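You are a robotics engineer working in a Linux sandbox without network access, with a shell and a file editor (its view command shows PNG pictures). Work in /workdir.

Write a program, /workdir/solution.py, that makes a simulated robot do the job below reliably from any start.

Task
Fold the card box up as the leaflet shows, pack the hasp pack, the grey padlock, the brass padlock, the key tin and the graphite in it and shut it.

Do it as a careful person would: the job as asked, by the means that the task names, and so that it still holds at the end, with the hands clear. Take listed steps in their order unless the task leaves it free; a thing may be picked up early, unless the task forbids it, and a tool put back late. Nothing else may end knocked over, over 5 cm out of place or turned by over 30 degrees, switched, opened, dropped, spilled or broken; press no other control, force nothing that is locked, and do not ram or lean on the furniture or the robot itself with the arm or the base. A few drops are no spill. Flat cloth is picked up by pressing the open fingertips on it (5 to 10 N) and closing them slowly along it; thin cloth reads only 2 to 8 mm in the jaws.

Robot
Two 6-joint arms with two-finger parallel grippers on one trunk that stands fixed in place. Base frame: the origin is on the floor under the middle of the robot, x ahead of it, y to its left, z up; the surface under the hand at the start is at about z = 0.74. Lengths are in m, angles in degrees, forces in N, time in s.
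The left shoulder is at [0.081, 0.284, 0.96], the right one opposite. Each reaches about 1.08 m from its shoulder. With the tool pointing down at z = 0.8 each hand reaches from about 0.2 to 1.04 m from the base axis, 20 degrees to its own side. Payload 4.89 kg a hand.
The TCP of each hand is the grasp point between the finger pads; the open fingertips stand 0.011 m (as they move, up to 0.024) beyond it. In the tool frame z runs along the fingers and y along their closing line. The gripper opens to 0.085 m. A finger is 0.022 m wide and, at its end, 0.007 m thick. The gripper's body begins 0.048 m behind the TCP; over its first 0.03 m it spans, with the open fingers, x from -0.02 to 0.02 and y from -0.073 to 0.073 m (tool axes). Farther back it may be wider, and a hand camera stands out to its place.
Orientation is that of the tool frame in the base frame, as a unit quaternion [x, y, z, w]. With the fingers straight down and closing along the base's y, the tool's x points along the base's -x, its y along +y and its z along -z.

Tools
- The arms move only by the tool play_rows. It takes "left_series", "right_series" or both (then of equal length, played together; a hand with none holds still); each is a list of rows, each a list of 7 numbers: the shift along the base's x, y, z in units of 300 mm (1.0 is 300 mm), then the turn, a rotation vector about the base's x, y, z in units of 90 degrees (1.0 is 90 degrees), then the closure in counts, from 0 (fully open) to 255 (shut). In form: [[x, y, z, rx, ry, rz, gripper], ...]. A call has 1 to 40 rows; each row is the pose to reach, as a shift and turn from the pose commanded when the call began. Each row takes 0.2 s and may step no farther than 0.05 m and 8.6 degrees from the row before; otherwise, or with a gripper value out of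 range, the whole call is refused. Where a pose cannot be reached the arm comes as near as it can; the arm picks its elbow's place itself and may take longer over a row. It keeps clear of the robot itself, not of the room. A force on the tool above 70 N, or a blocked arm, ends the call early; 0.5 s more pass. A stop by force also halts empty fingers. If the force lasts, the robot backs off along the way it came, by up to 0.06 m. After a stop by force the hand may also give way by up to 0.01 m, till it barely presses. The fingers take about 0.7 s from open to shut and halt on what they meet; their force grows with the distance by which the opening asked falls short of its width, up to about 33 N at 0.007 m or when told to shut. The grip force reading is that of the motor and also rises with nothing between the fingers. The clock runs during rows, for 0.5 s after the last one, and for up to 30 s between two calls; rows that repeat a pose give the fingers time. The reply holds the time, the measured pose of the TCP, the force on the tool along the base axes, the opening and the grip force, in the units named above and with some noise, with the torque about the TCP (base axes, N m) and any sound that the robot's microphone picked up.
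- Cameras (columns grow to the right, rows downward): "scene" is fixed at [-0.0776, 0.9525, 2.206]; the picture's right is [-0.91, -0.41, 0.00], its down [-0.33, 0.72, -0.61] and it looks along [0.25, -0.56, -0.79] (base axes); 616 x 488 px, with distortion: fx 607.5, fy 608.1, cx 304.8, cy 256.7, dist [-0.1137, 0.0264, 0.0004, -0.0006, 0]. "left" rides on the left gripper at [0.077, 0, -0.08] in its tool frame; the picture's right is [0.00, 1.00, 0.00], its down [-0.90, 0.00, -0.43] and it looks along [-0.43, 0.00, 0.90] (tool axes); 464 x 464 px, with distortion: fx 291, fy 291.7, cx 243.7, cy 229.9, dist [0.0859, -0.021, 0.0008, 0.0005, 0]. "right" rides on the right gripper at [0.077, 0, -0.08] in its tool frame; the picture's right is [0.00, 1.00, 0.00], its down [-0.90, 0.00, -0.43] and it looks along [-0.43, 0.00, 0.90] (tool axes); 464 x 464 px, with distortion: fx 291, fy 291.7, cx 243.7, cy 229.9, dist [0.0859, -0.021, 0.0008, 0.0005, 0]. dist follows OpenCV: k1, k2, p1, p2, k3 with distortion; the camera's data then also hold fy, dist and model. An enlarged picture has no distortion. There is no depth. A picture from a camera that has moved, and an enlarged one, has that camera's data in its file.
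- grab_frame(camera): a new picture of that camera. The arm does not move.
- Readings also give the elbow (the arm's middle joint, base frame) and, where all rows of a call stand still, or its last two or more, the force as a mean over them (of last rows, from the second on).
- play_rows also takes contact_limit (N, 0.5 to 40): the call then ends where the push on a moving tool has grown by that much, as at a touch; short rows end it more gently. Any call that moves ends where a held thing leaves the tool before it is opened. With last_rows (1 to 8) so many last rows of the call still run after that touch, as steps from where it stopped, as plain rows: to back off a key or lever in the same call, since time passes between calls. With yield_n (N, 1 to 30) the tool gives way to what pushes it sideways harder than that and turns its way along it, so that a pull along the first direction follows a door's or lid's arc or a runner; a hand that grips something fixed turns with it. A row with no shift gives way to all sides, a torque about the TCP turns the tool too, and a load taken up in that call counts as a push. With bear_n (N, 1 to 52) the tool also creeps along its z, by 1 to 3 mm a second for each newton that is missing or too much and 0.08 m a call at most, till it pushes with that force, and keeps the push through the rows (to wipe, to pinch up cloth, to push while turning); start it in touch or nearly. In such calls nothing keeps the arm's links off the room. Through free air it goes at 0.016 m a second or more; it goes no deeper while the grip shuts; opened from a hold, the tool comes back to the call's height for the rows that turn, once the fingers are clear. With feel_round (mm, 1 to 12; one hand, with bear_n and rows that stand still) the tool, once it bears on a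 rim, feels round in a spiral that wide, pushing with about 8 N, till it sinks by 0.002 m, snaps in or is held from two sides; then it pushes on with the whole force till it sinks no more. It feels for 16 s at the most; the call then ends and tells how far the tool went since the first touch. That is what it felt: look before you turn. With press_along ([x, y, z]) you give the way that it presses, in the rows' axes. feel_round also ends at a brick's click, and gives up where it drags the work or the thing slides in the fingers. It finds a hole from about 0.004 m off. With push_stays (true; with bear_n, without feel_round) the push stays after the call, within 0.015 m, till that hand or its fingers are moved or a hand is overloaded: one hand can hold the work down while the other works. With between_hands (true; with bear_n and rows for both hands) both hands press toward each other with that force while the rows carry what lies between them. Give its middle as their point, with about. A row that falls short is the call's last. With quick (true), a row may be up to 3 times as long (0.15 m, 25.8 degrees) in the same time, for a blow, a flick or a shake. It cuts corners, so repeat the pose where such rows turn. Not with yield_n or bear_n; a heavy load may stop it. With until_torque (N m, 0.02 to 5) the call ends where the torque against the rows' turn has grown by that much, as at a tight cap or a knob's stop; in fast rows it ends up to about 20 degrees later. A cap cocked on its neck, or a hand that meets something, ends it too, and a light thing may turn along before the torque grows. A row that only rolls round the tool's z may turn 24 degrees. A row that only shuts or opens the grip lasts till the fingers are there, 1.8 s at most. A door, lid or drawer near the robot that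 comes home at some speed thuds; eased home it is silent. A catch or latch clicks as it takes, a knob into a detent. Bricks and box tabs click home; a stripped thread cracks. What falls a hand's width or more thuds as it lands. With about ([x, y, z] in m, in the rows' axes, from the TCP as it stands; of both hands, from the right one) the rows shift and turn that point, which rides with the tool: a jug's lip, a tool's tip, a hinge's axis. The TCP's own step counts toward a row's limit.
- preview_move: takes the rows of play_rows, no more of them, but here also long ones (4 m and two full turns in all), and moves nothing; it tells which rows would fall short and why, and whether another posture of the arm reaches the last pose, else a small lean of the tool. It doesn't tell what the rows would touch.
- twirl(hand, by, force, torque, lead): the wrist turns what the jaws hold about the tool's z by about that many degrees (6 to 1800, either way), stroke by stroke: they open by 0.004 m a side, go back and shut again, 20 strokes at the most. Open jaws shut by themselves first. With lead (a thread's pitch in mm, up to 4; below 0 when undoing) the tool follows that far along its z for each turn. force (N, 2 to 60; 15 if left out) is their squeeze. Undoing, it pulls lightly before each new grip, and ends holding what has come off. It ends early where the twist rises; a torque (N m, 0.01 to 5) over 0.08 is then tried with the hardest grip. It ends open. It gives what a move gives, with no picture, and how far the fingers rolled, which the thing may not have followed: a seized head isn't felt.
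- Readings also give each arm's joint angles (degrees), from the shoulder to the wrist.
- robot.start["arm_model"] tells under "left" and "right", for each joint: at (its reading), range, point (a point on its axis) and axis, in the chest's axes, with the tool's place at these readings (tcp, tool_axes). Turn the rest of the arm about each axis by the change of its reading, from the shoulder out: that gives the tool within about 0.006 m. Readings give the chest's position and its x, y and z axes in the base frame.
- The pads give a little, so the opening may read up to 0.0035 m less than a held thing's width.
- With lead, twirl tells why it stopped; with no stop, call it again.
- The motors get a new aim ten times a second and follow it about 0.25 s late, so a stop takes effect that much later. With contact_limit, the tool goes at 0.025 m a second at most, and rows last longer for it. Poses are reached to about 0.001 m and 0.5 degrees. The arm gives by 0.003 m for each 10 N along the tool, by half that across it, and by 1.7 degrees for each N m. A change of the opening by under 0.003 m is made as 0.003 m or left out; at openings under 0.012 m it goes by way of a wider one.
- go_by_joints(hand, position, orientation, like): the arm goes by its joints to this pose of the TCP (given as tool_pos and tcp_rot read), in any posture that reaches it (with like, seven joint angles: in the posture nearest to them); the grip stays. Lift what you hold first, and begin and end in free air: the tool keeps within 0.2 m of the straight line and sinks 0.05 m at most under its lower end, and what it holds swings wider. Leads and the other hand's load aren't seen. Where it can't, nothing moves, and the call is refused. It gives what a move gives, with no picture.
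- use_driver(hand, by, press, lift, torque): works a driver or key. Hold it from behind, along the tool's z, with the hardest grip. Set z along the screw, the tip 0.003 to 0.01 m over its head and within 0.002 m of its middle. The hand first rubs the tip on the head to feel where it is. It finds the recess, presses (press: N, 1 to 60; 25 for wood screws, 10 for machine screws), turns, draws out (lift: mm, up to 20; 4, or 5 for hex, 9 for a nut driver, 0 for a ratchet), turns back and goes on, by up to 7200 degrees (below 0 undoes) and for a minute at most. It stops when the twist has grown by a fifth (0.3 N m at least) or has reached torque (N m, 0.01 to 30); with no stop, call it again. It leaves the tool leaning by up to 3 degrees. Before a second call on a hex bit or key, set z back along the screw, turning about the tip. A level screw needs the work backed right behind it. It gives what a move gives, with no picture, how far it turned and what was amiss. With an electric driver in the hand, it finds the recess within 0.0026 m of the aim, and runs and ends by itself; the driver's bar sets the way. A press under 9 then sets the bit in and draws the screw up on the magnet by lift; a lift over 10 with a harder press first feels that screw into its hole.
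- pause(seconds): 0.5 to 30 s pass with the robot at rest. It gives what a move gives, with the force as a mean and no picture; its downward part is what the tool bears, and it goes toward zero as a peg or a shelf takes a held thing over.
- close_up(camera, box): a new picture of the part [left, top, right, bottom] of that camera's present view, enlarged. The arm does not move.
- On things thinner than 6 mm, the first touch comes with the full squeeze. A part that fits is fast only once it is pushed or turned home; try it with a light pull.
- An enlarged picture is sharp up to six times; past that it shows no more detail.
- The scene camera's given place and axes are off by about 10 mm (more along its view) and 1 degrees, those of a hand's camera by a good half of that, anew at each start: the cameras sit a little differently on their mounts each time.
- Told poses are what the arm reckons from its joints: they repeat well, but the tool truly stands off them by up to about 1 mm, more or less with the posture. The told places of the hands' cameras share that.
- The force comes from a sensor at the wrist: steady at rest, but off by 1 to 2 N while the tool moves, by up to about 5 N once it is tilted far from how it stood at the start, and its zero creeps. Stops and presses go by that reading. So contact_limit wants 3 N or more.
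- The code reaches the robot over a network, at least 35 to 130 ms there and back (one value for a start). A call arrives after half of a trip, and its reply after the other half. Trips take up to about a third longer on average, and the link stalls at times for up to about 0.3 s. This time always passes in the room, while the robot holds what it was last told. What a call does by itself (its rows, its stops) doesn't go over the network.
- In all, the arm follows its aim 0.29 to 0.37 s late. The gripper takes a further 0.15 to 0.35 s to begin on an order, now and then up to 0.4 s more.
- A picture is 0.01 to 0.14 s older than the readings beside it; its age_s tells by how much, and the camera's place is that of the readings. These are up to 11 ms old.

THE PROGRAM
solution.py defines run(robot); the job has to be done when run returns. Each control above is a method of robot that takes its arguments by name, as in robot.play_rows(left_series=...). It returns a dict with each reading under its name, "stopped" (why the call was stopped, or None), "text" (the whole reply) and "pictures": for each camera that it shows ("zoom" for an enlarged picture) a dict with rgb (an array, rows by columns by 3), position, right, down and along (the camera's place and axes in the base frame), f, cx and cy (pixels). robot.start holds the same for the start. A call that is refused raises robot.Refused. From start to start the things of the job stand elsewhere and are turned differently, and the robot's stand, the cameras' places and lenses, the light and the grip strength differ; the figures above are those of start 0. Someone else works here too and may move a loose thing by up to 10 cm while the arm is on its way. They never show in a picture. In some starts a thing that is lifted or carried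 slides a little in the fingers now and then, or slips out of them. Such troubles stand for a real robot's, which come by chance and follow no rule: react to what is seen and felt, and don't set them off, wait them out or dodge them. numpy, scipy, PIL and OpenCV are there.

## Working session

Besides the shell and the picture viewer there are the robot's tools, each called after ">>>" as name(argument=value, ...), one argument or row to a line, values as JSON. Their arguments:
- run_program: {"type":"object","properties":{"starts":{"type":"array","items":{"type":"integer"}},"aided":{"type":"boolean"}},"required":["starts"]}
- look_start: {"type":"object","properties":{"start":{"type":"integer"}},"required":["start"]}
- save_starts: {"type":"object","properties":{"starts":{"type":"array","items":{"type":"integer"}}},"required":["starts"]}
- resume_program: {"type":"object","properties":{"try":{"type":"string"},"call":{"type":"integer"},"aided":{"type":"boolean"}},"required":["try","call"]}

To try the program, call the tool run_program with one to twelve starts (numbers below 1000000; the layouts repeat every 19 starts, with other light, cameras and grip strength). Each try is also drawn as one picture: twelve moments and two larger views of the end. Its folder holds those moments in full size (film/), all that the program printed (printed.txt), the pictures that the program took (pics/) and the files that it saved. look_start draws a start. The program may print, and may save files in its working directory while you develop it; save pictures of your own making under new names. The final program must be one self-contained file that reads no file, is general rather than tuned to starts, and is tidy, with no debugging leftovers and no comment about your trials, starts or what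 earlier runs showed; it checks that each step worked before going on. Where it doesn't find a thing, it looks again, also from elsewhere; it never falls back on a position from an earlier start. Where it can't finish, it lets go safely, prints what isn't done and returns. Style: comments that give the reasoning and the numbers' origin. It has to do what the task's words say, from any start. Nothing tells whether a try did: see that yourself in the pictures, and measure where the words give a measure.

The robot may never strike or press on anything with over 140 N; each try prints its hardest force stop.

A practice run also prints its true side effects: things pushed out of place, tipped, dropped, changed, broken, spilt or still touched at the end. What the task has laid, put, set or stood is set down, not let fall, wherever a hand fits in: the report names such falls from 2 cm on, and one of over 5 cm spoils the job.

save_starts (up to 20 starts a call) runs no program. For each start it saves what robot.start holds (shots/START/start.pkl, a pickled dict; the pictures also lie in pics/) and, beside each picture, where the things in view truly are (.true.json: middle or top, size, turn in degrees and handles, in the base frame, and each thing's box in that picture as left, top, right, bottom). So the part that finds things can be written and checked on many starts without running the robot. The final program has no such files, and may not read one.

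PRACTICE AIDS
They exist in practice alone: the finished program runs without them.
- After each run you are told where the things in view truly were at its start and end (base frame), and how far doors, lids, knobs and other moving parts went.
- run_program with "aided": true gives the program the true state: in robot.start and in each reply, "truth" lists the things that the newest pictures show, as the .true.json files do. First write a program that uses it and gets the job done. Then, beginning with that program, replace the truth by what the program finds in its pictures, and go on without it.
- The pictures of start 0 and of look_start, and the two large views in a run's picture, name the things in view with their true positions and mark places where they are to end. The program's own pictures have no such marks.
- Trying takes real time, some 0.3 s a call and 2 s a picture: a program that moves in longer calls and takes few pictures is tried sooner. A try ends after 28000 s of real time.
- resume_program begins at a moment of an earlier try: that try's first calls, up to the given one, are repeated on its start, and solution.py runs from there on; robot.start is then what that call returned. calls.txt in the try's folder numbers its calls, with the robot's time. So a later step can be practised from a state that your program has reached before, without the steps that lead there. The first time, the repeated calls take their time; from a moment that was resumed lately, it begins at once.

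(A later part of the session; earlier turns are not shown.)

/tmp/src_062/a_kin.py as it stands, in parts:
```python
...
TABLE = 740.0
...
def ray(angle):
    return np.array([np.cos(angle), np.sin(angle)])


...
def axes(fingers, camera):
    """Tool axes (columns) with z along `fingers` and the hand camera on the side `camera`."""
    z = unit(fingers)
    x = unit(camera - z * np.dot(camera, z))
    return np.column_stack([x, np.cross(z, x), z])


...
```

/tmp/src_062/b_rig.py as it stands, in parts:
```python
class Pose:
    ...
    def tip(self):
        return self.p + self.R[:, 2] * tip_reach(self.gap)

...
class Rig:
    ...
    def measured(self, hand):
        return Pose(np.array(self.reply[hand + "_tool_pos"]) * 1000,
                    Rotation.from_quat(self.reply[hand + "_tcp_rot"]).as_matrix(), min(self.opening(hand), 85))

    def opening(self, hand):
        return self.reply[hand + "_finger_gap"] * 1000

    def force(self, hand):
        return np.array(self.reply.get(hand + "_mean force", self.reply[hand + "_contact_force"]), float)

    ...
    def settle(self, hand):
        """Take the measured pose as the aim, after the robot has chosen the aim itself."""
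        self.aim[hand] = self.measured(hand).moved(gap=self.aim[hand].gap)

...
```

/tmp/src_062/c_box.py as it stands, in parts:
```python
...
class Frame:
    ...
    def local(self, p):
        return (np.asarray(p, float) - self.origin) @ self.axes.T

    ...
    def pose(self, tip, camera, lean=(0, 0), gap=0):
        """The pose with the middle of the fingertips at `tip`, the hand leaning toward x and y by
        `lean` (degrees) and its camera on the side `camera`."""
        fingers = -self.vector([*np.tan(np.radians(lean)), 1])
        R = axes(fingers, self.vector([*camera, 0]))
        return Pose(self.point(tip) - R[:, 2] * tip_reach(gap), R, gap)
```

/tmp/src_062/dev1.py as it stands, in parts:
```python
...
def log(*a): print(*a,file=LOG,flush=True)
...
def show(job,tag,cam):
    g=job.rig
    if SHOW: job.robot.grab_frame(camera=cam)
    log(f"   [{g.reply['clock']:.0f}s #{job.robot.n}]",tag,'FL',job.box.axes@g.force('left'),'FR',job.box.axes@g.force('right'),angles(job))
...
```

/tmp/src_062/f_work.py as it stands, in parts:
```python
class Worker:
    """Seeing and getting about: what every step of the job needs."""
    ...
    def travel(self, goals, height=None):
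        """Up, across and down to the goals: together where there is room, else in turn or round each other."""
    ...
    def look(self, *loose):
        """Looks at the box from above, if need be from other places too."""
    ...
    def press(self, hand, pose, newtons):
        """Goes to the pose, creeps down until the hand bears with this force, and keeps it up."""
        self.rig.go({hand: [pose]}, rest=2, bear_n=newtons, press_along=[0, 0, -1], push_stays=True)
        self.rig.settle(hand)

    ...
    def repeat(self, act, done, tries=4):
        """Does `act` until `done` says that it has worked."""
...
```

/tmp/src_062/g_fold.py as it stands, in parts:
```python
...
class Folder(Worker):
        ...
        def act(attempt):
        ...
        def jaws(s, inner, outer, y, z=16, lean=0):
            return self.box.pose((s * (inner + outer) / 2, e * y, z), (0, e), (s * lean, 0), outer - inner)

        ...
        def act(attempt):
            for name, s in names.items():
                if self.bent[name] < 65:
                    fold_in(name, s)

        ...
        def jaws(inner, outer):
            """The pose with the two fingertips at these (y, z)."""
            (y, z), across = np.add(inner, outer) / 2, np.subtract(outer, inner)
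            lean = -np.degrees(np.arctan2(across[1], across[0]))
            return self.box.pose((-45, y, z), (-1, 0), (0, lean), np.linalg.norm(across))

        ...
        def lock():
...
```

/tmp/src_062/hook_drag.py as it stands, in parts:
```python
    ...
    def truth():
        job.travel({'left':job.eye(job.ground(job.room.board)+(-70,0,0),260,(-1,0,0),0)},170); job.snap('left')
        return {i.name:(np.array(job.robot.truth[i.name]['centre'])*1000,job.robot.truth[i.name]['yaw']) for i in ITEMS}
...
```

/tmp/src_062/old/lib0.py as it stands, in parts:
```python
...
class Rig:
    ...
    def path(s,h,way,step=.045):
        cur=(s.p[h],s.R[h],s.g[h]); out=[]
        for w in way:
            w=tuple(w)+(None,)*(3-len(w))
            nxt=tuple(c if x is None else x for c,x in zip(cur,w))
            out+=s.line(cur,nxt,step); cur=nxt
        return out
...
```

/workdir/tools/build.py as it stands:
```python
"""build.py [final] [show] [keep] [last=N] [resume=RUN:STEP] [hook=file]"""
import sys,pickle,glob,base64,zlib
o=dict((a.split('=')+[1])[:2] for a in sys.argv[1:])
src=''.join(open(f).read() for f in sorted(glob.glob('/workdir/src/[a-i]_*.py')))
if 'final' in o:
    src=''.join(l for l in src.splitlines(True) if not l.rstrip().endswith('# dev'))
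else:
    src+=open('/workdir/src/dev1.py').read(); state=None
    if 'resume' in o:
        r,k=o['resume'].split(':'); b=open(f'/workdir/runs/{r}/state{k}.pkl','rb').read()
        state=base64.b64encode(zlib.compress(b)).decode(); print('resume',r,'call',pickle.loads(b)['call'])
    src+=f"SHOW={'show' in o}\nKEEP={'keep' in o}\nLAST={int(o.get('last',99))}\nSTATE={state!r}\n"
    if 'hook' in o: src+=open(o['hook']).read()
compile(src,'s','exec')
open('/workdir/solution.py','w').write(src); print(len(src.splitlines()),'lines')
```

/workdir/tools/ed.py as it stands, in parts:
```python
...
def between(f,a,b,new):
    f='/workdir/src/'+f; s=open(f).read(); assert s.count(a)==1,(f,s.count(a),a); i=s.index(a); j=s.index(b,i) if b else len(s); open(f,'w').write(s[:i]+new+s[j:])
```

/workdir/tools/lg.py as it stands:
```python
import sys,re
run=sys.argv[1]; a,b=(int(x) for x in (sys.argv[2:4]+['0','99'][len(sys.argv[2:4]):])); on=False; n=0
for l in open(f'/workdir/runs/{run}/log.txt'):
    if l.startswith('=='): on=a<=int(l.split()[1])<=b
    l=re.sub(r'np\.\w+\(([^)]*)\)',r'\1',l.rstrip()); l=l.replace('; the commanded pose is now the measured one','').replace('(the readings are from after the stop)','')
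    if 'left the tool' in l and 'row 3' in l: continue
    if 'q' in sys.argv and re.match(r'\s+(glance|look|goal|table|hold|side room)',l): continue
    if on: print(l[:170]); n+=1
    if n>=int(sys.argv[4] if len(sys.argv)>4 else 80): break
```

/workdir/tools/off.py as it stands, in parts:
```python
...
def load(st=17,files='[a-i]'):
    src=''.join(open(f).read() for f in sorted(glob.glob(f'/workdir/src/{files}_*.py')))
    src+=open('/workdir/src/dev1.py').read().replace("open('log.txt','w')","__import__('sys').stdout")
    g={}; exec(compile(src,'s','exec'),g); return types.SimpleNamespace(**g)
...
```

```bash
cd /workdir && for r in runs/054_* runs/062_*; do echo "-- $r"; awk '/== 3/,/== 4/' $r/log.txt | grep -E "push |pried|rolled|press " | cut -c1-120 | head -8; done
```

```text
-- runs/054_start1
   push 19.7 40.5 slid -3.4 [-0.4 20.   4.9]
   push 23.0 38.6 slid -3.9 [ 0.  23.3  5.4]
   [224s #111] pried FL [-0.7  4.7  6.7] FR [-2.1 -7.9 43.6] 
   [249s #117] rolled FL [-1.7 -7.3 17. ] FR [-2.4 -4.9 43.7] 
   [261s #124] press 40 clicks 0 [63.9 83.  53.1] FL [ 0.1 -0.3 -0.3] FR [-8.2 -5.5 38.8] 
   [266s #127] press 46 clicks 2 [64.5 82.8 50.4] FL [-0.1  0.5 -0.6] FR [-8.  -6.5 43.5] 
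-- runs/054_start12
   push 22.6 40.5 slid -2.8 [-1.2 22.7  3.9]
   [248s #119] pried FL [-0.2  5.1  7. ] FR [-3.7 -6.5 45.4] 
   [273s #125] rolled FL [-3.8 -4.3 29.4] FR [-3.6 -3.6 44.9] 
   [286s #132] press 40 clicks 2 [63.9 82.7 50.8] FL [ 0.5  0.6 -0.3] FR [-8.5 -2.3 36.8] 
-- runs/054_start13
   push 25.2 40.5 slid -2.4 [-1.2 24.7  6.2]
   [221s #108] pried FL [0.  4.2 7.4] FR [-3.  -6.8 45.3] 
   [246s #114] rolled FL [-5.5 -1.7 31.4] FR [-2.6 -4.3 44.1] 
   [258s #121] press 40 clicks 0 [63.6 84.  53.1] FL [ 0.3  0.6 -0.8] FR [-6.3 -1.  38.7] 
   [263s #124] press 46 clicks 2 [64.4 82.9 50.2] FL [-0.4  0.9 -0.7] FR [-7.6 -4.4 42.8] 
-- runs/054_start14
   push 19.8 40.5 slid -3.5 [-1.6 19.6  0.6]
   push 22.8 38.6 slid -4.2 [-0.6 22.5  0.3]
   [236s #117] pried FL [-3.  -6.6 44.4] FR [-1.   3.8  6.5] 
   [261s #123] rolled FL [-1.9 -3.2 43.3] FR [ 1.2 -8.3 12.9] 
   [273s #130] press 40 clicks 0 [63.6 85.7 53.3] FL [-6.  -6.4 37.9] FR [ 0.1 -0.8  0.1] 
   [278s #133] press 46 clicks 0 [64.  86.3 53. ] FL [-5.9 -8.4 44.6] FR [ 1.   1.7 -0.6] 
   [284s #136] press 52 clicks 0 [64.7 86.7 52.9] FL [-5.8 -7.2 50.5] FR [0.9 0.9 0.2] 
   [320s #156] rolled FL [-2.6 -1.3 43.8] FR [-0.4 -6.  12.5] 
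-- runs/054_start15
   push 21.8 40.5 slid -3.0 [-0.7 21.8  5.8]
   [224s #119] pried FL [-1.   4.7  7.2] FR [-5.  -7.9 43.5] 
   [249s #126] rolled FL [-4.8 -8.3 28.9] FR [-3.6 -4.5 42.7] 
   [261s #133] press 40 clicks 0 [63.5 83.3 52.6] FL [ 1.4  0.8 -0.6] FR [-8.1 -4.5 38.1] 
   [265s #136] press 46 clicks 2 [63.9 82.4 49.9] FL [0.8 0.3 0.3] FR [-8.  -4.8 43.4] 
-- runs/054_start18
   push 22.7 40.5 slid -3.6 [-2.1 21.8  4.2]
   [217s #108] pried FL [-0.   2.7  2.4] FR [-2.8 -7.  43.8] 
   [241s #114] rolled FL [-3.4 -7.6 24.5] FR [-2.8 -5.  44.1] 
   [255s #122] press 40 clicks 2 [64.8 83.  50.5] FL [ 0.5  1.2 -1.1] FR [-3.1 -5.  36.5] 
-- runs/054_start2
   push 20.3 40.5 slid -2.4 [-2.  20.8  4.8]
   push 24.4 38.9 slid -3.2 [-2.  24.9  4.8]
   [217s #110] pried FL [-3.1  5.2  8.7] FR [-3.9 -7.7 43.2] 
   [241s #116] rolled FL [-4.  -7.  26.6] FR [-2.8 -4.  43. ] 
   [253s #123] press 40 clicks 0 [63.3 83.5 53.1] FL [ 0.9  1.8 -0.9] FR [-10.   -2.3  38.8] 
   [257s #126] press 46 clicks 2 [63.8 82.6 50.3] FL [-0.   0.8 -0.5] FR [-10.1  -3.9  44. ] 
-- runs/054_start3
   push 21.0 40.5 slid -2.7 [-2.8 21.4  4.5]
   [213s #109] pried FL [-1.6  4.8  7.5] FR [-3.7 -7.3 44.1] 
   [238s #115] rolled FL [-3.2 -4.  25.4] FR [-3.3 -4.1 43.6] 
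   [250s #122] press 40 clicks 0 [63.7 83.7 53.1] FL [ 0.8 -0.4 -0.8] FR [-10.3  -2.4  38.5] 
   [254s #125] press 46 clicks 2 [64.4 83.4 50.3] FL [ 0.1  0.9 -0.4] FR [-11.2  -4.3  44.1] 
-- runs/054_start4
   push 22.7 40.5 slid -2.8 [-0.6 22.6  5.8]
   [222s #109] pried FL [-1.5  4.2  7.6] FR [-4.1 -7.2 44.4] 
   [246s #115] rolled FL [-4.5 -6.1 30.7] FR [-3.8 -4.5 43.8] 
   [258s #122] press 40 clicks 0 [64.1 83.5 53.5] FL [ 1.1  0.7 -0.8] FR [-10.4  -2.8  38.1] 
   [262s #125] press 46 clicks 2 [64.3 82.6 51.1] FL [0.6 0.4 0.4] FR [-11.7  -4.5  43.3] 
-- runs/054_start6
   push 20.5 40.5 slid -2.4 [-2.4 20.4  6. ]
   push 22.9 39.0 slid -2.8 [-2.1 22.8  6.4]
   [212s #109] pried FL [-1.1  4.8  6.7] FR [-3.9 -6.9 43.7] 
   [236s #115] rolled FL [-5.  -7.1 33. ] FR [-2.8 -4.5 42.9] 
   [247s #122] press 40 clicks 0 [65.1 83.5 52.5] FL [ 1.  -0.  -1.3] FR [-4.5 -4.8 36.5] 
   [251s #125] press 46 clicks 0 [65.2 83.3 52.7] FL [-2.9  0.8  1.4] FR [-5.2 -4.  45.7] 
   [255s #128] press 52 clicks 0 [65.4 83.3 52.8] FL [0.3 2.8 1.2] FR [-7.4 -4.2 53.9] 
   [289s #147] rolled FL [ 0.5  2.7 -1. ] FR [-4.8 -5.  46.2] 
-- runs/054_start7
   push 23.4 40.5 slid -2.6 [-1.6 23.1  3. ]
   [230s #110] pried FL [-0.6  4.8  7.4] FR [-3.6 -7.  44.1] 
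   [254s #116] rolled FL [-2.5 -6.9 23.2] FR [-3.1 -3.9 44.1] 
   [267s #123] press 40 clicks 0 [63.9 83.3 52.6] FL [ 0.8 -1.  -1.1] FR [-9.1 -2.2 38.7] 
   [272s #126] press 46 clicks 2 [64.6 82.9 49.9] FL [ 0.4 -0.9 -0.9] FR [-9.7 -3.1 43.6] 
-- runs/054_start8
   push 23.4 40.5 slid -1.7 [-2.2 23.3  4.5]
   [216s #108] pried FL [-2.4  4.   7.8] FR [-3.9 -8.3 43.7] 
   [241s #114] rolled FL [-3.8  0.7 23.1] FR [-3.3 -3.5 43.4] 
   [256s #122] press 40 clicks 2 [64.3 82.8 51. ] FL [ 0.5 -0.2 -1.7] FR [-10.8  -6.2  38.5] 
-- runs/062_start114
   push 21.7 40.5 slid -3.2 [ 0.  21.3  5.3]
   [214s #109] pried FL [-0.6  4.8  7.4] FR [-5.4 -1.  43. ] 
   [238s #115] rolled FL [-1.1 -8.7 16.3] FR [-2.1  3.5 25.7] 
   [251s #122] press 40 clicks 2 [64.2 82.9 50.7] FL [ 0.9  0.1 -0.6] FR [-7.1 -5.3 38.1] 
-- runs/062_start138
   push 22.6 40.5 slid -2.7 [-2.2 23.8  7.1]
   [239s #119] pried FL [-0.9  5.7  7.9] FR [-4.2 -8.3 44.6] 
   [265s #125] rolled FL [-2.7 -4.  22.2] FR [-2.5 -4.5 43.8] 
   [277s #132] press 40 clicks 0 [63.4 83.3 52.5] FL [ 0.9  2.  -0.7] FR [-9.  -1.5 39. ] 
   [281s #135] press 46 clicks 2 [64.  82.8 50.1] FL [ 0.6  2.1 -0.7] FR [-9.4 -5.4 43.4] 
-- runs/062_start161
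   push 21.4 40.5 slid -3.2 [ 0.5 21.1  5. ]
   [226s #108] pried FL [-0.9  4.5  7.8] FR [-5.1 -8.  44.6] 
   [251s #114] rolled FL [-3.2  7.2 25.6] FR [-3.4 -5.2 43.8] 
   [266s #122] press 40 clicks 0 [62.7 84.6 16.2] FL [-0.1  0.5 -0.3] FR [-1.4 -0.5  4.5] 
   [271s #125] press 46 clicks 0 [63.9 83.3  5.9] FL [ 1.4  2.1 -2.6] FR [-9.8 -3.1 40.1] 
   [278s #128] press 52 clicks 0 [64.1 83.6  5.8] FL [-0.5  1.3  0.3] FR [-11.4  -5.5  51. ] 
   [345s #159] rolled FL [ -5.  -11.1  35.9] FR [-4.1 -3.6 44.4] 
   [359s #166] press 40 clicks 0 [64.1 82.9 52.8] FL [-0.  -1.4  0.4] FR [-7.  -1.2 38.2] 
-- runs/062_start181
   push 20.9 40.5 slid -2.9 [-1.8 21.2  5.9]
   push 21.0 39.3 slid -3.1 [-0.8 21.3  5.7]
   push 24.1 38.1 slid -3.8 [-1.4 24.4  6.4]
   [234s #120] pried FL [-0.3  4.8  7.7] FR [-3.2 -4.9 44.4] 
   [259s #126] rolled FL [ -1.6 -12.2  22.9] FR [-3.4 -1.8 43.1] 
   [272s #133] press 40 clicks 2 [64.  83.  51.5] FL [0.9 0.7 0.3] FR [-7.9 -2.5 37.7] 
-- runs/062_start201
   push 24.9 40.5 slid -2.0 [-2.3 24.8  4.6]
   [237s #119] pried FL [-1.5  4.2  7.4] FR [-2.7 -7.3 43.2] 
   [262s #125] rolled FL [-3.6 -2.3 22.7] FR [-2.6 -5.3 44. ] 
   [274s #132] press 40 clicks 0 [63.4 83.3 52.9] FL [ 1.5  0.3 -1.2] FR [-7.2 -1.7 38.5] 
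   [279s #135] press 46 clicks 2 [63.8 82.5 50. ] FL [ 0.   0.4 -0.3] FR [-7.7 -3.2 44. ] 
-- runs/062_start223
   push 21.6 40.5 slid -3.5 [-1.5 21.1  0.2]
   [244s #117] pried FL [-2.2 -6.4 44. ] FR [-0.7  4.3  8.1] 
   [268s #123] rolled FL [-1.6 -2.7 43. ] FR [ -2.6 -13.   26.5] 
   [281s #130] press 40 clicks 0 [64.1 85.6 53.8] FL [-5.7 -5.5 38.2] FR [-0.2 -0.5  0.1] 
   [286s #133] press 46 clicks 0 [64.9 86.3 53.5] FL [-3.9 -5.8 45.8] FR [ 0.6  1.1 -0. ] 
   [291s #136] press 52 clicks 2 [65.4 86.1 50.7] FL [-4.2 -7.2 49.5] FR [ 0.4  0.8 -0.2] 
-- runs/062_start244
   push 23.0 40.5 slid -2.4 [-2.4 23.7  5.5]
   [238s #121] pried FL [-0.5  4.6  6.6] FR [-4.6 -7.8 45.4] 
   [263s #127] rolled FL [-4.5 -3.  30.9] FR [-3.9 -5.  44.3] 
   [278s #135] press 40 clicks 2 [64.1 82.9 50.7] FL [0.6 1.2 0. ] FR [-6.3 -4.9 38.1] 
-- runs/062_start264
   push 24.1 40.5 slid -1.9 [-2.1 24.   5.3]
   [214s #108] pried FL [0.7 4.5 7. ] FR [-3.4 -6.5 43.5] 
   [238s #114] rolled FL [-3.4  0.4 28.2] FR [-3.4 -5.6 44.8] 
   [250s #121] press 40 clicks 2 [63.9 82.5 50.5] FL [ 0.5  0.6 -0.9] FR [-7.2 -3.  36.8] 
-- runs/062_start272
   push 20.1 40.5 slid -2.9 [-0.4 19.4  4.8]
   push 23.7 38.8 slid -3.5 [-0.3 23.   5.5]
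   [242s #120] pried FL [-0.1  4.6  6.8] FR [-2.7 -5.2 43. ] 
   [266s #126] rolled FL [ 1.  -8.  11.8] FR [-2.8 -1.6 43.5] 
   [279s #133] press 40 clicks 2 [63.6 82.7 50.2] FL [ 0.2  0.9 -0.1] FR [-7.4 -4.3 37.8] 
-- runs/062_start292
   push 22.5 40.5 slid -2.4 [-1.4 23.5  6.1]
   [229s #110] pried FL [-0.5  5.8  9.5] FR [-4.3 -3.7 44.8] 
   [254s #116] rolled FL [-0.7 -5.8 15.9] FR [-2.6 -2.1 44.3] 
   [267s #122] press 40 clicks 2 [63.9 83.3 50.2] FL [ 0.1  0.3 -0.1] FR [-9.8 -3.7 38.6] 
-- runs/062_start316
   push 19.1 40.5 slid -3.2 [-2.2 20.   3.8]
   push 23.6 38.2 slid -4.2 [-0.8 24.5  4.8]
   [234s #120] pried FL [1.5 5.  6.3] FR [-5.5 -8.2 43.3] 
   [258s #126] rolled FL [-3.5 -8.5 28.1] FR [-3.9 -3.9 42.9] 
   [271s #133] press 40 clicks 0 [64.4 83.7 53.1] FL [ 0.2  0.8 -1.6] FR [-10.4  -2.7  38.6] 
   [276s #136] press 46 clicks 2 [64.9 83.1 50.1] FL [ 0.5  1.9 -1.1] FR [-10.4  -4.6  43.8] 
-- runs/062_start338
   push 22.7 40.5 slid -3.0 [ 0.1 22.4  5.2]
   [212s #109] pried FL [-0.3  4.6  7.5] FR [-4.2 -6.1 44.1] 
   [235s #115] rolled FL [-4.3 -8.3 28.6] FR [-2.7 -2.6 43.4] 
   [247s #122] press 40 clicks 0 [63.2 83.6 53.1] FL [ 1.   0.9 -1.1] FR [-9.8 -2.6 39.1] 
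   [251s #125] press 46 clicks 2 [64.1 82.8 50.4] FL [-0.4  0.1  0.1] FR [-9.7 -4.5 43.9] 
```

```bash
cd /workdir && cat src/hook_trace.py src/hook_fw.py; ls runs | tail -50; cat runs/062_start161/printed.txt | tail -30
```

```text
def HOOK(job,k):
    go=job.rig.go
    def traced(ways,**o):
        h=job.front
        if list(ways)==[h] and job.rig.aim[h].tip[2]<TABLE+90 and len(ways[h])<12:
            for i,p in enumerate(ways[h]):
                go({h:[p]},**{**o,'rest':o.get('rest',0) if i==len(ways[h])-1 else 0})
                job.show(f"gap {job.rig.opening(h):.0f} tip {job.box.local(job.rig.measured(h).tip)[1:]}",h)
        else: go(ways,**o)
    job.rig.go=traced
    job.repeat=lambda act,done,tries=1: Worker.repeat(job,act,done,1)
def HOOK(job,k):
    job.bent.update({'front wall':20,'wall top':10,'inner wall':90}); job.look('front wall','inner wall')
044_start14
044_start17
044_start9
045_start14
046_start14
047_start0
047_start10
047_start11
047_start14
047_start16
047_start5
047_start6
047_start9
048_start6
049_start14
050_start14
051_start16
052_start16
053_start6
054_start1
054_start12
054_start13
054_start14
054_start15
054_start18
054_start2
054_start3
054_start4
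054_start6
054_start7
054_start8
055_start14
056_start14
057_start14
058_start14
059_start14
060_start14
061_start14
062_start114
062_start138
062_start161
062_start181
062_start201
062_start223
062_start244
062_start264
062_start272
062_start292
062_start316
062_start338
```

```bash
cd /workdir && sed -n 100,125p runs/062_start161/calls.txt | cut -c1-220; ls runs/062_start161/film runs/062_start161/pics | head -60; cat runs/048_start6/log.txt | cut -c1-170 | head -70
```

```text
100 208.0 s grab_frame
101 211.5 s play_rows
102 214.2 s play_rows
103 216.3 s play_rows
104 217.7 s play_rows
105 218.9 s play_rows
106 221.0 s play_rows
107 222.6 s play_rows
108 226.4 s play_rows
109 229.2 s play_rows
110 237.0 s play_rows
111 238.8 s play_rows
112 242.3 s play_rows
113 245.5 s play_rows
114 250.9 s play_rows
115 252.8 s play_rows
116 253.9 s play_rows
117 256.0 s play_rows
118 257.2 s play_rows
119 259.6 s play_rows
120 262.1 s play_rows
121 263.6 s play_rows
122 266.0 s play_rows
123 268.0 s play_rows
124 269.4 s play_rows
125 271.4 s play_rows
runs/062_start161/film:
00_0s.png
01_29s.png
02_53s.png
03_84s.png
04_114s.png
05_148s.png
06_185s.png
07_237s.png
08_298s.png
09_374s.png
10_467s.png
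11_559s.png

runs/062_start161/pics:
000_left.json
000_left.png
000_right.json
000_right.png
000_scene.json
000_scene.png
002_right.json
002_right.png
003_left.json
003_left.png
006_left.json
006_left.png
007_right.json
007_right.png
011_left.json
011_left.png
012_right.json
012_right.png
014_left.json
014_left.png
015_right.json
015_right.png
018_left.json
018_left.png
019_right.json
019_right.png
022_left.json
022_left.png
023_right.json
023_right.png
045_left.json
045_left.png
046_right.json
046_right.png
049_left.json
049_left.png
050_right.json
050_right.png
058_left.json
058_left.png
059_right.json
059_right.png
061_left.json
061_left.png
062_right.json
== 3 lock the front wall #91 172s real 1
   glance -7390.0 [ -2925. -16015. -31070.]
   hold [-2.9 -5.1 43.9] [  1.1 -59.9   4.1]
   [183s #100] gap 0 tip [202.5   4. ] FL [-0.4  0.3  0.4] FR [-3.5 -4.8 44.1] lbe=-13 ls=87 rbe=-12 rs=87 rfe=82
   [186s #102] gap 0 tip [202.6  -0.2] FL [-2.2  0.6  4.5] FR [-3.3 -4.8 43.6] 
   table -0.3 [-2.2  0.6  4.1]
   [188s #104] gap 0 tip [195.9  -0. ] FL [-2.6 23.8  6.5] FR [-2.9 -6.8 43.4] 
   push 23.8 40.5 slid -2.1 [-2.6 23.8  6.5]
   [191s #106] pried FL [-1.7  4.8  8.7] FR [-3.2 -7.6 43.3] iw=75 wt=10 lfe=81
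   [192s #108] gap 0 tip [172.8  48. ] FL [-0.6 -0.2 -0.2] FR [-3.3 -7.1 43.4] iw=35 wt=0
   [194s #110] gap 0 tip [201.5  46. ] FL [-0.1 -0.6  0.1] FR [-3.3 -7.2 43.7] 
   [195s #112] gap 0 tip [209.9   8. ] FL [-0.2  0.1  0.4] FR [-3.6 -6.4 44.3] 
   [197s #114] gap 0 tip [207.7  15.5] FL [0.3 0.3 0. ] FR [-2.5 -6.1 43.6] 
   [198s #116] gap 0 tip [196.6  19.7] FL [-0.6  6.5  3.7] FR [-2.9 -6.  43.6] iw=40
   [199s #118] gap 0 tip [182.5  33.2] FL [1.1 2.8 1. ] FR [-3.2 -6.  43.6] iw=54 wt=5 fw=2
   [200s #120] gap 0 tip [167.8  45.4] FL [1.  2.9 0.7] FR [-3.1 -5.5 43.6] iw=63 wt=8 fw=8
   [202s #122] gap 0 tip [150.3  55.1] FL [ 0.8  3.2 -0.4] FR [-2.9 -5.5 43.9] iw=69 wt=10 fw=17
   [203s #124] gap 0 tip [132.6  61.1] FL [-0.7  4.   0.7] FR [-3.2 -5.8 43.8] iw=76 fw=27
   [204s #126] gap 0 tip [98.5 72.3] FL [-0.7  3.3  1.7] FR [-2.8 -5.6 43.5] iw=72 rfe=84 fw=56 ls=85 rs=85
   [205s #128] gap 0 tip [78.6 67.5] FL [-1.1  2.2  3.5] FR [-3.2 -5.5 43.8] iw=78 rfe=86 fw=71
   [207s #130] gap 56 tip [102.  65.] FL [-0.5  0.3  3.8] FR [-3.5 -5.8 43.6] iw=76 fw=76
   [209s #132] gap 56 tip [98.8 54.4] FL [-0.7 -0.1  4.3] FR [-3.6 -6.  43.8] iw=73
   [210s #134] gap 41 tip [89.4 52.8] FL [ 1.1 -0.2  5.2] FR [-3.1 -5.2 43.7] 
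   [212s #136] gap 44 tip [72.5 47.5] FL [-0.2  1.7  4.5] FR [-2.8 -4.9 43.6] rfe=91 iw=78 fw=91
   [214s #138] gap 42 tip [72.5 41.3] FL [0.8 0.8 4.7] FR [-2.6 -4.7 43.4] iw=92
   [215s #140] gap 36 tip [74.7 33.8] FL [ 0.3 -0.4  5.6] FR [-2.7 -4.7 43.4] iw=110
   [217s #142] gap 28 tip [76.8 30.5] FL [-2.8  0.   8.1] FR [-2.7 -5.2 43.3] wt=14 iw=122
   STOP stopped in row 2 (left hand): the held thing left the tool; the commanded pose is now the measured one
   STOP stopped in row 2 (left hand): the held thing left the tool; the commanded pose is now the measured one
   [221s #146] gap 24 tip [78.8 25.1] FL [ 0.4 -4.   5.3] FR [-2.9 -4.3 43.7] wt=20 iw=127 rs=86 ls=86
   [223s #148] gap 18 tip [81.5 24.1] FL [-1.6 -5.   9. ] FR [-2.7 -4.1 43.5] wt=34 iw=125
   [224s #150] gap 13 tip [84.5 21. ] FL [-1.6  2.7 11.8] FR [-3.1 -5.2 43.4] wt=50 iw=122 lfe=90
   [224s #151] rolled FL [-1.6  2.7 11.8] FR [-3.1 -5.2 43.4] 
   STOP stopped in row 3 (right hand): the held thing left the tool; the commanded pose is now the measured one
   !! room 6
   STOP stopped in row 8 (left hand): the held thing left the tool; the commanded pose is now the measured one
   [236s #158] gap 9 tip [85.3 19.4] FL [ 1.9  1.6 -0.3] FR [-2.7 -3.9 24.1] wt=70 iw=110 ls=88 rs=88
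   HEARD click, click
   [239s #161] gap 11 tip [84.6 19.9] FL [ 0.5  0.8 -0.7] FR [-6.4 -5.1 37.4] wt=91 iw=89
   [239s #162] press 40 clicks 2 [60.9 82.9 51. ] FL [ 0.5  0.8 -0.7] FR [-6.4 -5.1 37.4] 
   [241s #164] gap 30 tip [84.8 20. ] FL [-0.1  0.2 -0.2] FR [-5.1 -5.7 38.9] wt=95 iw=86
   [243s #166] gap 30 tip [85.1 93.8] FL [-0.1  0.2 -0.5] FR [-4.5 -5.4 39. ] 
   look [(np.int64(185), np.float64(0.79)), (np.int64(184), np.float64(0.79))] {'front wall': 88}
   [249s #170] true at [-1.5 -0.1] 0.6 
DONE 249.1 128
```

```bash
cd /workdir && python3 -c "
from PIL import Image
ims=[Image.open(f'runs/062_start161/film/{n}.png') for n in ('07_237s','08_298s','09_374s','10_467s')]
print(ims[0].size)
W,H=ims[0].size
o=Image.new('RGB',(2*W,2*H))
for i,m in enumerate(ims): o.paste(m,((i%2)*W,(i//2)*H))
o.save('v/o.png')"
```

```text
(640, 400)
```

View /workdir/v/o.png

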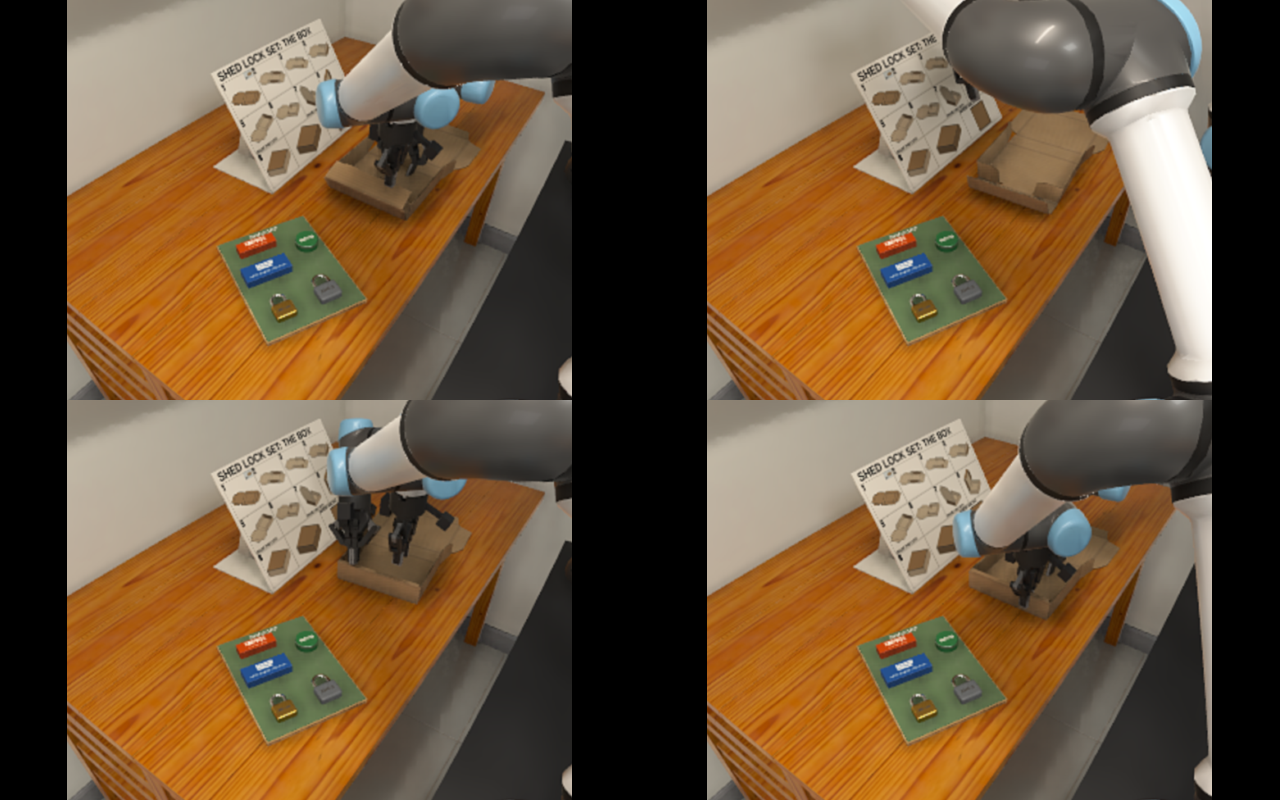

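```bash
cd /workdir
cat > src/hook_lock.py <<'E'
def exact(job,tag):
    g=job.rig; h=job.front
    job.robot.grab_frame(camera=h); t=job.robot.truth
    a=[t.get('card box '+n,{}).get('now',np.nan) for n in ('front wall','wall top','inner wall')]
    r=np.radians(np.cumsum(a)); tab=np.array([89,1.5])+48.9*ray(r[0])+6.8*ray(r[1])+50.3*ray(r[2])
    log(f"   [{g.reply['clock']:.0f}s]",tag,'ang',np.array(a),'tab',tab,'gap %.1f'%g.opening(h),'tips',job.box.local(g.measured(h).tip)[1:],job.box.local(g.measured(job.back).tip)[1:],'F',job.box.axes@g.force(h),job.box.axes@g.force(job.back))
def HOOK(job,k):
    job.bent.update({'front wall':20,'wall top':10,'inner wall':90}); job.look('front wall','inner wall')
    log([n for n in job.robot.truth]); log(job.robot.truth.get('card box inner wall'))
    go=job.rig.go
    def traced(ways,**o):
        go(ways,**o)
        if job.rig.aim[job.front].tip[2]<TABLE+30: exact(job,f"{list(ways)} {o.get('bear_n','')} g{job.rig.aim[job.front].gap:.0f}")
    job.rig.go=traced
    job.repeat=lambda act,done,tries=1: Worker.repeat(job,act,done,2)
E
python3 - <<'E'
import pickle
k=pickle.load(open('/workdir/runs/062_start161/kept.pkl','rb'))
t=k[147][2]
for x in t: print(x if 'wall' in x['name'] else x['name'])
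E
python3 tools/build.py last=4 resume=062_start161:3 hook=src/hook_lock.py
```

```text
card box
hasp pack
card box inside
grey padlock
brass padlock
key tin
graphite
card box left front ear
card box left side
{'name': 'card box inner wall', 'centre': [0.487, -0.079, 0.777], 'handles': [[0.487, -0.074, 0.792]], 'moves': 'turns', 'axis': [0.99, 0.11, 0.0], 'pivot': [0.488, -0.088, 0.754], 'now': 49.0, 'shut_open': [90.0, 0.0]}
card box left lid wing
card box right front ear
{'name': 'card box wall top', 'centre': [0.488, -0.091, 0.753], 'moves': 'turns', 'axis': [0.99, 0.11, 0.0], 'pivot': [0.489, -0.094, 0.752], 'now': 8.0, 'shut_open': [90.0, 0.0]}
{'name': 'card box front wall', 'centre': [0.491, -0.118, 0.747], 'moves': 'turns', 'axis': [0.99, 0.11, 0.0], 'pivot': [0.494, -0.142, 0.741], 'now': 12.1, 'shut_open': [90.0, 0.0]}
card box lid
card box left back ear
resume 062_start161 call 97
1864 lines
```

>>> resume_program(
  try="062_start161",
  call=147,
  aided=true,
)

```text
start 161: the program ran to its end; ended at 397 s after 53 calls; force stops 0; side effects: none; picture: runs/063_start161/film.png
truly, at the start (base frame, m): card box middle [0.504, -0.152, 0.741], turned 163.0 degrees; hasp pack middle [0.535, 0.21, 0.76], turned -117.0 degrees; card box inside top [0.503, -0.153, 0.743], turned 163.0 degrees; grey padlock middle [0.424, 0.179, 0.76], turned -117.0 degrees; brass padlock middle [0.461, 0.259, 0.759], turned -117.0 degrees; key tin middle [0.518, 0.104, 0.76], turned -117.0 degrees; graphite middle [0.594, 0.172, 0.76], turned -117.0 degrees; card box left side middle [0.624, -0.19, 0.741], turned to 0.0 degrees (shut 90.0, open 0.0); card box back wall middle [0.47, -0.26, 0.741], turned to -0.0 degrees (shut 90.0, open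 0.0); card box left back ear middle [0.59, -0.298, 0.741], turned to 0.0 degrees (shut 90.0, open 0.0); card box front wall middle [0.538, -0.043, 0.741], turned to -0.0 degrees (shut 90.0, open 0.0); box leaflet middle [0.786, -0.199, 0.873], turned -89.0 degrees; card box right side middle [0.384, -0.114, 0.741], turned to 0.0 degrees (shut 90.0, open 0.0); card box left front ear middle [0.659, -0.08, 0.741], turned to -0.0 degrees (shut 90.0, open 0.0); card box wall top middle [0.546, -0.017, 0.741], turned to -0.0 degrees (shut 90.0, open 0.0); card box right back ear middle [0.35, -0.222, 0.741], turned to 0.0 degrees (shut 90.0, open 0.0)
truly, at the end (base frame, m): card box middle [0.506, -0.229, 0.742], turned -173.0 degrees; hasp pack middle [0.535, 0.21, 0.76], turned -117.0 degrees; card box inside top [0.506, -0.231, 0.743], turned -173.0 degrees; grey padlock middle [0.424, 0.179, 0.76], turned -117.0 degrees; brass padlock middle [0.461, 0.259, 0.759], turned -117.0 degrees; key tin middle [0.518, 0.104, 0.76], turned -117.0 degrees; graphite middle [0.594, 0.172, 0.76], turned -117.0 degrees; card box wall top middle [0.495, -0.143, 0.79], turned to 93.5 degrees (shut 90.0, open 0.0); card box inner wall middle [0.496, -0.147, 0.766], turned to 85.6 degrees (shut 90.0, open 0.0); card box front wall middle [0.495, -0.14, 0.766], turned to 89.4 degrees (shut 90.0, open 0.0); card box left side middle [0.607, -0.216, 0.766], turned to 89.8 degrees (shut 90.0, open 0.0); card box left lid wing middle [0.65, -0.438, 0.742], turned to 0.1 degrees (shut 90.0, open 0.0); card box lid middle [0.535, -0.449, 0.741], turned to 0.1 degrees (shut 90.0, open 0.0); card box lid flap middle [0.548, -0.552, 0.742], turned to 0.1 degrees (shut 90.0, open 0.0); card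 box left back ear middle [0.627, -0.327, 0.766], turned to -12.8 degrees (shut 90.0, open 0.0); box leaflet middle [0.786, -0.199, 0.873], turned -89.0 degrees
truly, parts that move: card box left side turns from 90 (shut) to 0 (open) degrees: 0 at the start, 0 to 146.1 on the way, 89.8 at the end; card box back wall turns from 90 (shut) to 0 (open) degrees: -0 at the start, -0.2 to 0.2 on the way, -0.1 at the end; card box left back ear turns from 90 (shut) to 0 (open) degrees: 0 at the start, -27.7 to 0.2 on the way, -12.8 at the end; card box front wall turns from 90 (shut) to 0 (open) degrees: -0 at the start, -0 to 90.5 on the way, 89.4 at the end; card box right side turns from 90 (shut) to 0 (open) degrees: 0 at the start, 0 to 145.7 on the way, 89.8 at the end; card box left front ear turns from 90 (shut) to 0 (open) degrees: -0 at the start, -27.8 to 153.8 on the way, 89.6 at the end; card box wall top turns from 90 (shut) to 0 (open) degrees: -0 at the start, -5.7 to 95 on the way, 93.5 at the end; card box right back ear turns from 90 (shut) to 0 (open) degrees: 0 at the start, -26.8 to 0 on the way, -12.3 at the end
```

```bash
cd /workdir && python3 tools/lg.py 063_start161 0 9 60 q | cut -c1-200; cut -c1-230 runs/063_start161/log.txt | grep " ang " | cut -c60-230
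```

```text
== 3 lock the front wall #98 308s real 1
   [310s #101] true at [ 2.8 -1.6] -0.6 lfe=82 iw=49 ls=83 lbe=-13 wt=8 fw=12 rfe=81
['card box', 'hasp pack', 'card box inside', 'grey padlock', 'brass padlock', 'key tin', 'graphite', 'card box left front ear', 'card box inner wall', 'card box left side
{'name': 'card box inner wall', 'centre': [0.487, -0.079, 0.777], 'handles': [[0.487, -0.074, 0.792]], 'moves': 'turns', 'axis': [0.99, 0.11, 0.0], 'pivot': [0.488, -0.08
   [320s #107] true at [ 2.5 -1.9] -0.6
   [330s #113] true at [ 2.5 -1.6] -0.6
   [339s] ['left', 'right']  g0 ang [12.1  8.  49. ] tab [161.1  61.1] gap 0.0 tips [202.2  10. ] [-59.9   9.9] F [ 0.1 -0.3  0.4] [-0.6  0.2  0.1]
   [341s] ['right']  g0 ang [12.1  8.  49. ] tab [161.1  61.1] gap 0.0 tips [202.4  10.3] [-60.    4.5] F [ 0.1 -0.2  0.2] [-2.   3.  17.8]
   [343s] ['right'] 45 g0 ang [12.1  8.  49. ] tab [161.1  61.1] gap 0.0 tips [202.6  10.5] [-60.    4.1] F [ 0.2 -0.2  0.4] [-4.4  4.2 39.1]
   [345s] ['right'] 45 g0 ang [12.1  8.  49. ] tab [161.1  61.1] gap 0.0 tips [202.5  10.5] [-60.   4.] F [ 0.2 -0.3  0.4] [-4.1 -4.5 44.3]
   [368s] ['left']  g11 ang [ 89.5  36.4 117.5] tab [62.9 10.9] gap 19.2 tips [80.5 30.9] [-59.3   4. ] F [-4.  -8.7 34.1] [-3.9 -3.6 44.2]
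   [368s #128] rolled FL [-4.  -8.7 34.1] FR [-3.9 -3.6 44.2] rfe=90 wt=36 iw=118 fw=90 rs=86 rbe=-12 ls=86
   [371s] ['right']  g11 ang [ 90.4  52.  121.2] tab [77.7  4.6] gap 12.1 tips [84.2 21.8] [-59.6  27.9] F [-0.3 -0.1  0.5] [-0.4  0.2 -0.4]
   [374s] ['right']  g11 ang [ 90.4  52.1 121.2] tab [77.7  4.5] gap 12.1 tips [84.2 21.9] [83.9 66.2] F [-0.1 -0.1  0.5] [-0.8 -0.   0.6]
   STOP stopped in row 8 (left hand): the held thing left the tool
   [378s] ['right']  g11 ang [ 89.6  69.7 105.4] tab [78.3  2.7] gap 11.5 tips [84.  22.1] [83.9 53.6] F [-0.   0.7 -0.1] [-6.2 -0.8 22.6]
   [380s] ['left']  g0 ang [ 90.   70.2 109.9] tab [82.7  2.4] gap 9.3 tips [84.5 22. ] [83.4 53.5] F [1.2 1.  0.5] [-6.2 -1.3 22.5]
   [382s] ['right'] 40 g0 ang [ 90.   70.5 109.6] tab [82.7  2.4] gap 9.3 tips [84.6 22. ] [83.5 53.2] F [2.6 0.9 0.3] [-8.5 -2.5 34.7]
   HEARD click, click
   [384s] ['left']  g11 ang [89.5 94.3 86.2] tab [82.6 -0.4] gap 11.2 tips [83.7 22.4] [83. 51.] F [0.4 0.2 0. ] [-9.2 -2.8 37.4]
   [384s #142] press 40 clicks 2 [63.7 83.  51. ] FL [0.4 0.2 0. ] FR [-9.2 -2.8 37.4] lfe=90 wt=94 iw=86 ls=90 rs=90
   [387s] ['left']  g30 ang [89.5 95.  85.5] tab [82.6 -0.4] gap 30.4 tips [83.6 23.2] [83.  50.8] F [-0.  -0.1  0.4] [-9.2 -2.4 37.8]
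   [397s #150] true at [-3.1 -0.9] 0.4
DONE 397.0 114
61.1  61.1] gap 0.0 tips [202.2  10. ] [-59.9   9.9] F [ 0.1 -0.3  0.4] [-0.6  0.2  0.1]
.1] gap 0.0 tips [202.4  10.3] [-60.    4.5] F [ 0.1 -0.2  0.2] [-2.   3.  17.8]
61.1] gap 0.0 tips [202.6  10.5] [-60.    4.1] F [ 0.2 -0.2  0.4] [-4.4  4.2 39.1]
61.1] gap 0.0 tips [202.5  10.5] [-60.   4.] F [ 0.2 -0.3  0.4] [-4.1 -4.5 44.3]
0.9] gap 19.2 tips [80.5 30.9] [-59.3   4. ] F [-4.  -8.7 34.1] [-3.9 -3.6 44.2]
 4.6] gap 12.1 tips [84.2 21.8] [-59.6  27.9] F [-0.3 -0.1  0.5] [-0.4  0.2 -0.4]
 4.5] gap 12.1 tips [84.2 21.9] [83.9 66.2] F [-0.1 -0.1  0.5] [-0.8 -0.   0.6]
 2.7] gap 11.5 tips [84.  22.1] [83.9 53.6] F [-0.   0.7 -0.1] [-6.2 -0.8 22.6]
.4] gap 9.3 tips [84.5 22. ] [83.4 53.5] F [1.2 1.  0.5] [-6.2 -1.3 22.5]
  2.4] gap 9.3 tips [84.6 22. ] [83.5 53.2] F [2.6 0.9 0.3] [-8.5 -2.5 34.7]
] gap 11.2 tips [83.7 22.4] [83. 51.] F [0.4 0.2 0. ] [-9.2 -2.8 37.4]
] gap 30.4 tips [83.6 23.2] [83.  50.8] F [-0.  -0.1  0.4] [-9.2 -2.4 37.8]
```

```bash
cd /workdir && cp -r src /tmp/src_063 && python3 - <<'E'
import sys; sys.path.insert(0,'tools')
from ed import *
between('g_fold.py','''        def lock():''','''        def act(attempt):
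            wall, _, inner''','''        def lock():
            # Rolled in, the tabs stand on the floor 4 mm short of their slots. The other hand presses the wall's top
            # and the inner pad alone slides them home, for the friction of a pinch would hold them up.
            def top(z):
                return self.box.pose((63, 84, z), (0, -1), (14, -22))

            self.travel({self.back: top(66)}, 75)
            rig.go({self.back: [top(46)]}, step=3, rest=1)
            rig.settle(hand)
            for newtons in NEWTONS:
                rig.go({hand: [jaws((77, 20), (91, 20))]}, step=3, rest=2)
                self.press(self.back, rig.aim[self.back], newtons)
                rig.go({hand: [jaws((88, 12), (102, 12))]}, step=1.5, rest=2)
                self.show(f"press {newtons} clicks {rig.clicks} {self.box.local(rig.measured(self.back).tip)}", hand)  # dev
                if rig.clicks:
                    break

''')
E
sed -n '/def lock/,/def act/p' src/g_fold.py | tail -8; cat tools/ed.py; echo "NEWTONS=(20,25,30,35,40,46,52)" >> src/hook_lock.py; sed -i '/log(\[n for n in job.robot.truth\])/d' src/hook_lock.py; python3 tools/build.py last=4 resume=062_start161:3 hook=src/hook_lock.py
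```

```text
                rig.go({hand: [jaws((77, 20), (91, 20))]}, step=3, rest=2)
                self.press(self.back, rig.aim[self.back], newtons)
                rig.go({hand: [jaws((88, 12), (102, 12))]}, step=1.5, rest=2)
                self.show(f"press {newtons} clicks {rig.clicks} {self.box.local(rig.measured(self.back).tip)}", hand)  # dev
                if rig.clicks:
                    break

        def act(attempt):
def sub(f,a,b):
    f='/workdir/src/'+f; s=open(f).read(); assert s.count(a)==1,(f,s.count(a),a); open(f,'w').write(s.replace(a,b))
def between(f,a,b,new):
    f='/workdir/src/'+f; s=open(f).read(); assert s.count(a)==1,(f,s.count(a),a); i=s.index(a); j=s.index(b,i) if b else len(s); open(f,'w').write(s[:i]+new+s[j:])
resume 062_start161 call 97
1865 lines
```

>>> resume_program(
  try="062_start161",
  call=147,
  aided=true,
)

```text
start 161: the program ran to its end; ended at 483 s after 116 calls; force stops 0; side effects: none; picture: runs/064_start161/film.png
truly, at the start (base frame, m): card box middle [0.504, -0.152, 0.741], turned 163.0 degrees; hasp pack middle [0.535, 0.21, 0.76], turned -117.0 degrees; card box inside top [0.503, -0.153, 0.743], turned 163.0 degrees; grey padlock middle [0.424, 0.179, 0.76], turned -117.0 degrees; brass padlock middle [0.461, 0.259, 0.759], turned -117.0 degrees; key tin middle [0.518, 0.104, 0.76], turned -117.0 degrees; graphite middle [0.594, 0.172, 0.76], turned -117.0 degrees; card box left side middle [0.624, -0.19, 0.741], turned to 0.0 degrees (shut 90.0, open 0.0); card box back wall middle [0.47, -0.26, 0.741], turned to -0.0 degrees (shut 90.0, open 0.0); card box left back ear middle [0.59, -0.298, 0.741], turned to 0.0 degrees (shut 90.0, open 0.0); card box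 front wall middle [0.538, -0.043, 0.741], turned to -0.0 degrees (shut 90.0, open 0.0); box leaflet middle [0.786, -0.199, 0.873], turned -89.0 degrees; card box right side middle [0.384, -0.114, 0.741], turned to 0.0 degrees (shut 90.0, open 0.0); card box left front ear middle [0.659, -0.08, 0.741], turned to -0.0 degrees (shut 90.0, open 0.0); card box wall top middle [0.546, -0.017, 0.741], turned to -0.0 degrees (shut 90.0, open 0.0); card box right back ear middle [0.35, -0.222, 0.741], turned to 0.0 degrees (shut 90.0, open 0.0)
truly, at the end (base frame, m): card box middle [0.521, -0.235, 0.742], turned -179.0 degrees; hasp pack middle [0.535, 0.21, 0.76], turned -117.0 degrees; card box inside top [0.521, -0.237, 0.743], turned -179.0 degrees; grey padlock middle [0.424, 0.179, 0.76], turned -117.0 degrees; brass padlock middle [0.461, 0.259, 0.759], turned -117.0 degrees; key tin middle [0.518, 0.104, 0.76], turned -117.0 degrees; graphite middle [0.594, 0.172, 0.76], turned -117.0 degrees; card box inner wall middle [0.518, -0.14, 0.792], turned to 72.3 degrees (shut 90.0, open 0.0); card box wall top middle [0.518, -0.117, 0.784], turned to 43.9 degrees (shut 90.0, open 0.0); card box front wall middle [0.518, -0.131, 0.761], turned to 52.0 degrees (shut 90.0, open 0.0); card box left side middle [0.623, -0.233, 0.766], turned to 87.0 degrees (shut 90.0, open 0.0); card box right front ear middle [0.445, -0.149, 0.768], turned to 84.9 degrees (shut 90.0, open 0.0); card box left lid wing middle [0.642, -0.458, 0.742], turned to 0.0 degrees (shut 90.0, open 0.0); card box lid middle [0.526, -0.458, 0.741], turned to 0.0 degrees (shut 90.0, open 0.0); card box left back ear middle [0.632, -0.345, 0.766], turned to -12.8 degrees (shut 90.0, open 0.0); box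 leaflet middle [0.786, -0.199, 0.873], turned -89.0 degrees
truly, parts that move: card box left side turns from 90 (shut) to 0 (open) degrees: 0 at the start, 0 to 88.4 on the way, 87 at the end; card box back wall turns from 90 (shut) to 0 (open) degrees: -0 at the start, -0.5 to 4.3 on the way, 4.3 at the end; card box left back ear turns from 90 (shut) to 0 (open) degrees: 0 at the start, -12.8 to 0 on the way, -12.8 at the end; card box front wall turns from 90 (shut) to 0 (open) degrees: -0 at the start, -0 to 90.5 on the way, 52 at the end; card box right side turns from 90 (shut) to 0 (open) degrees: 0 at the start, 0 to 88.4 on the way, 88.1 at the end; card box left front ear turns from 90 (shut) to 0 (open) degrees: -0 at the start, -0 to 89.9 on the way, 85 at the end; card box wall top turns from 90 (shut) to 0 (open) degrees: -0 at the start, -0 to 78.8 on the way, 43.9 at the end; card box right back ear turns from 90 (shut) to 0 (open) degrees: 0 at the start, -12.3 to 0 on the way, -12.3 at the end
```

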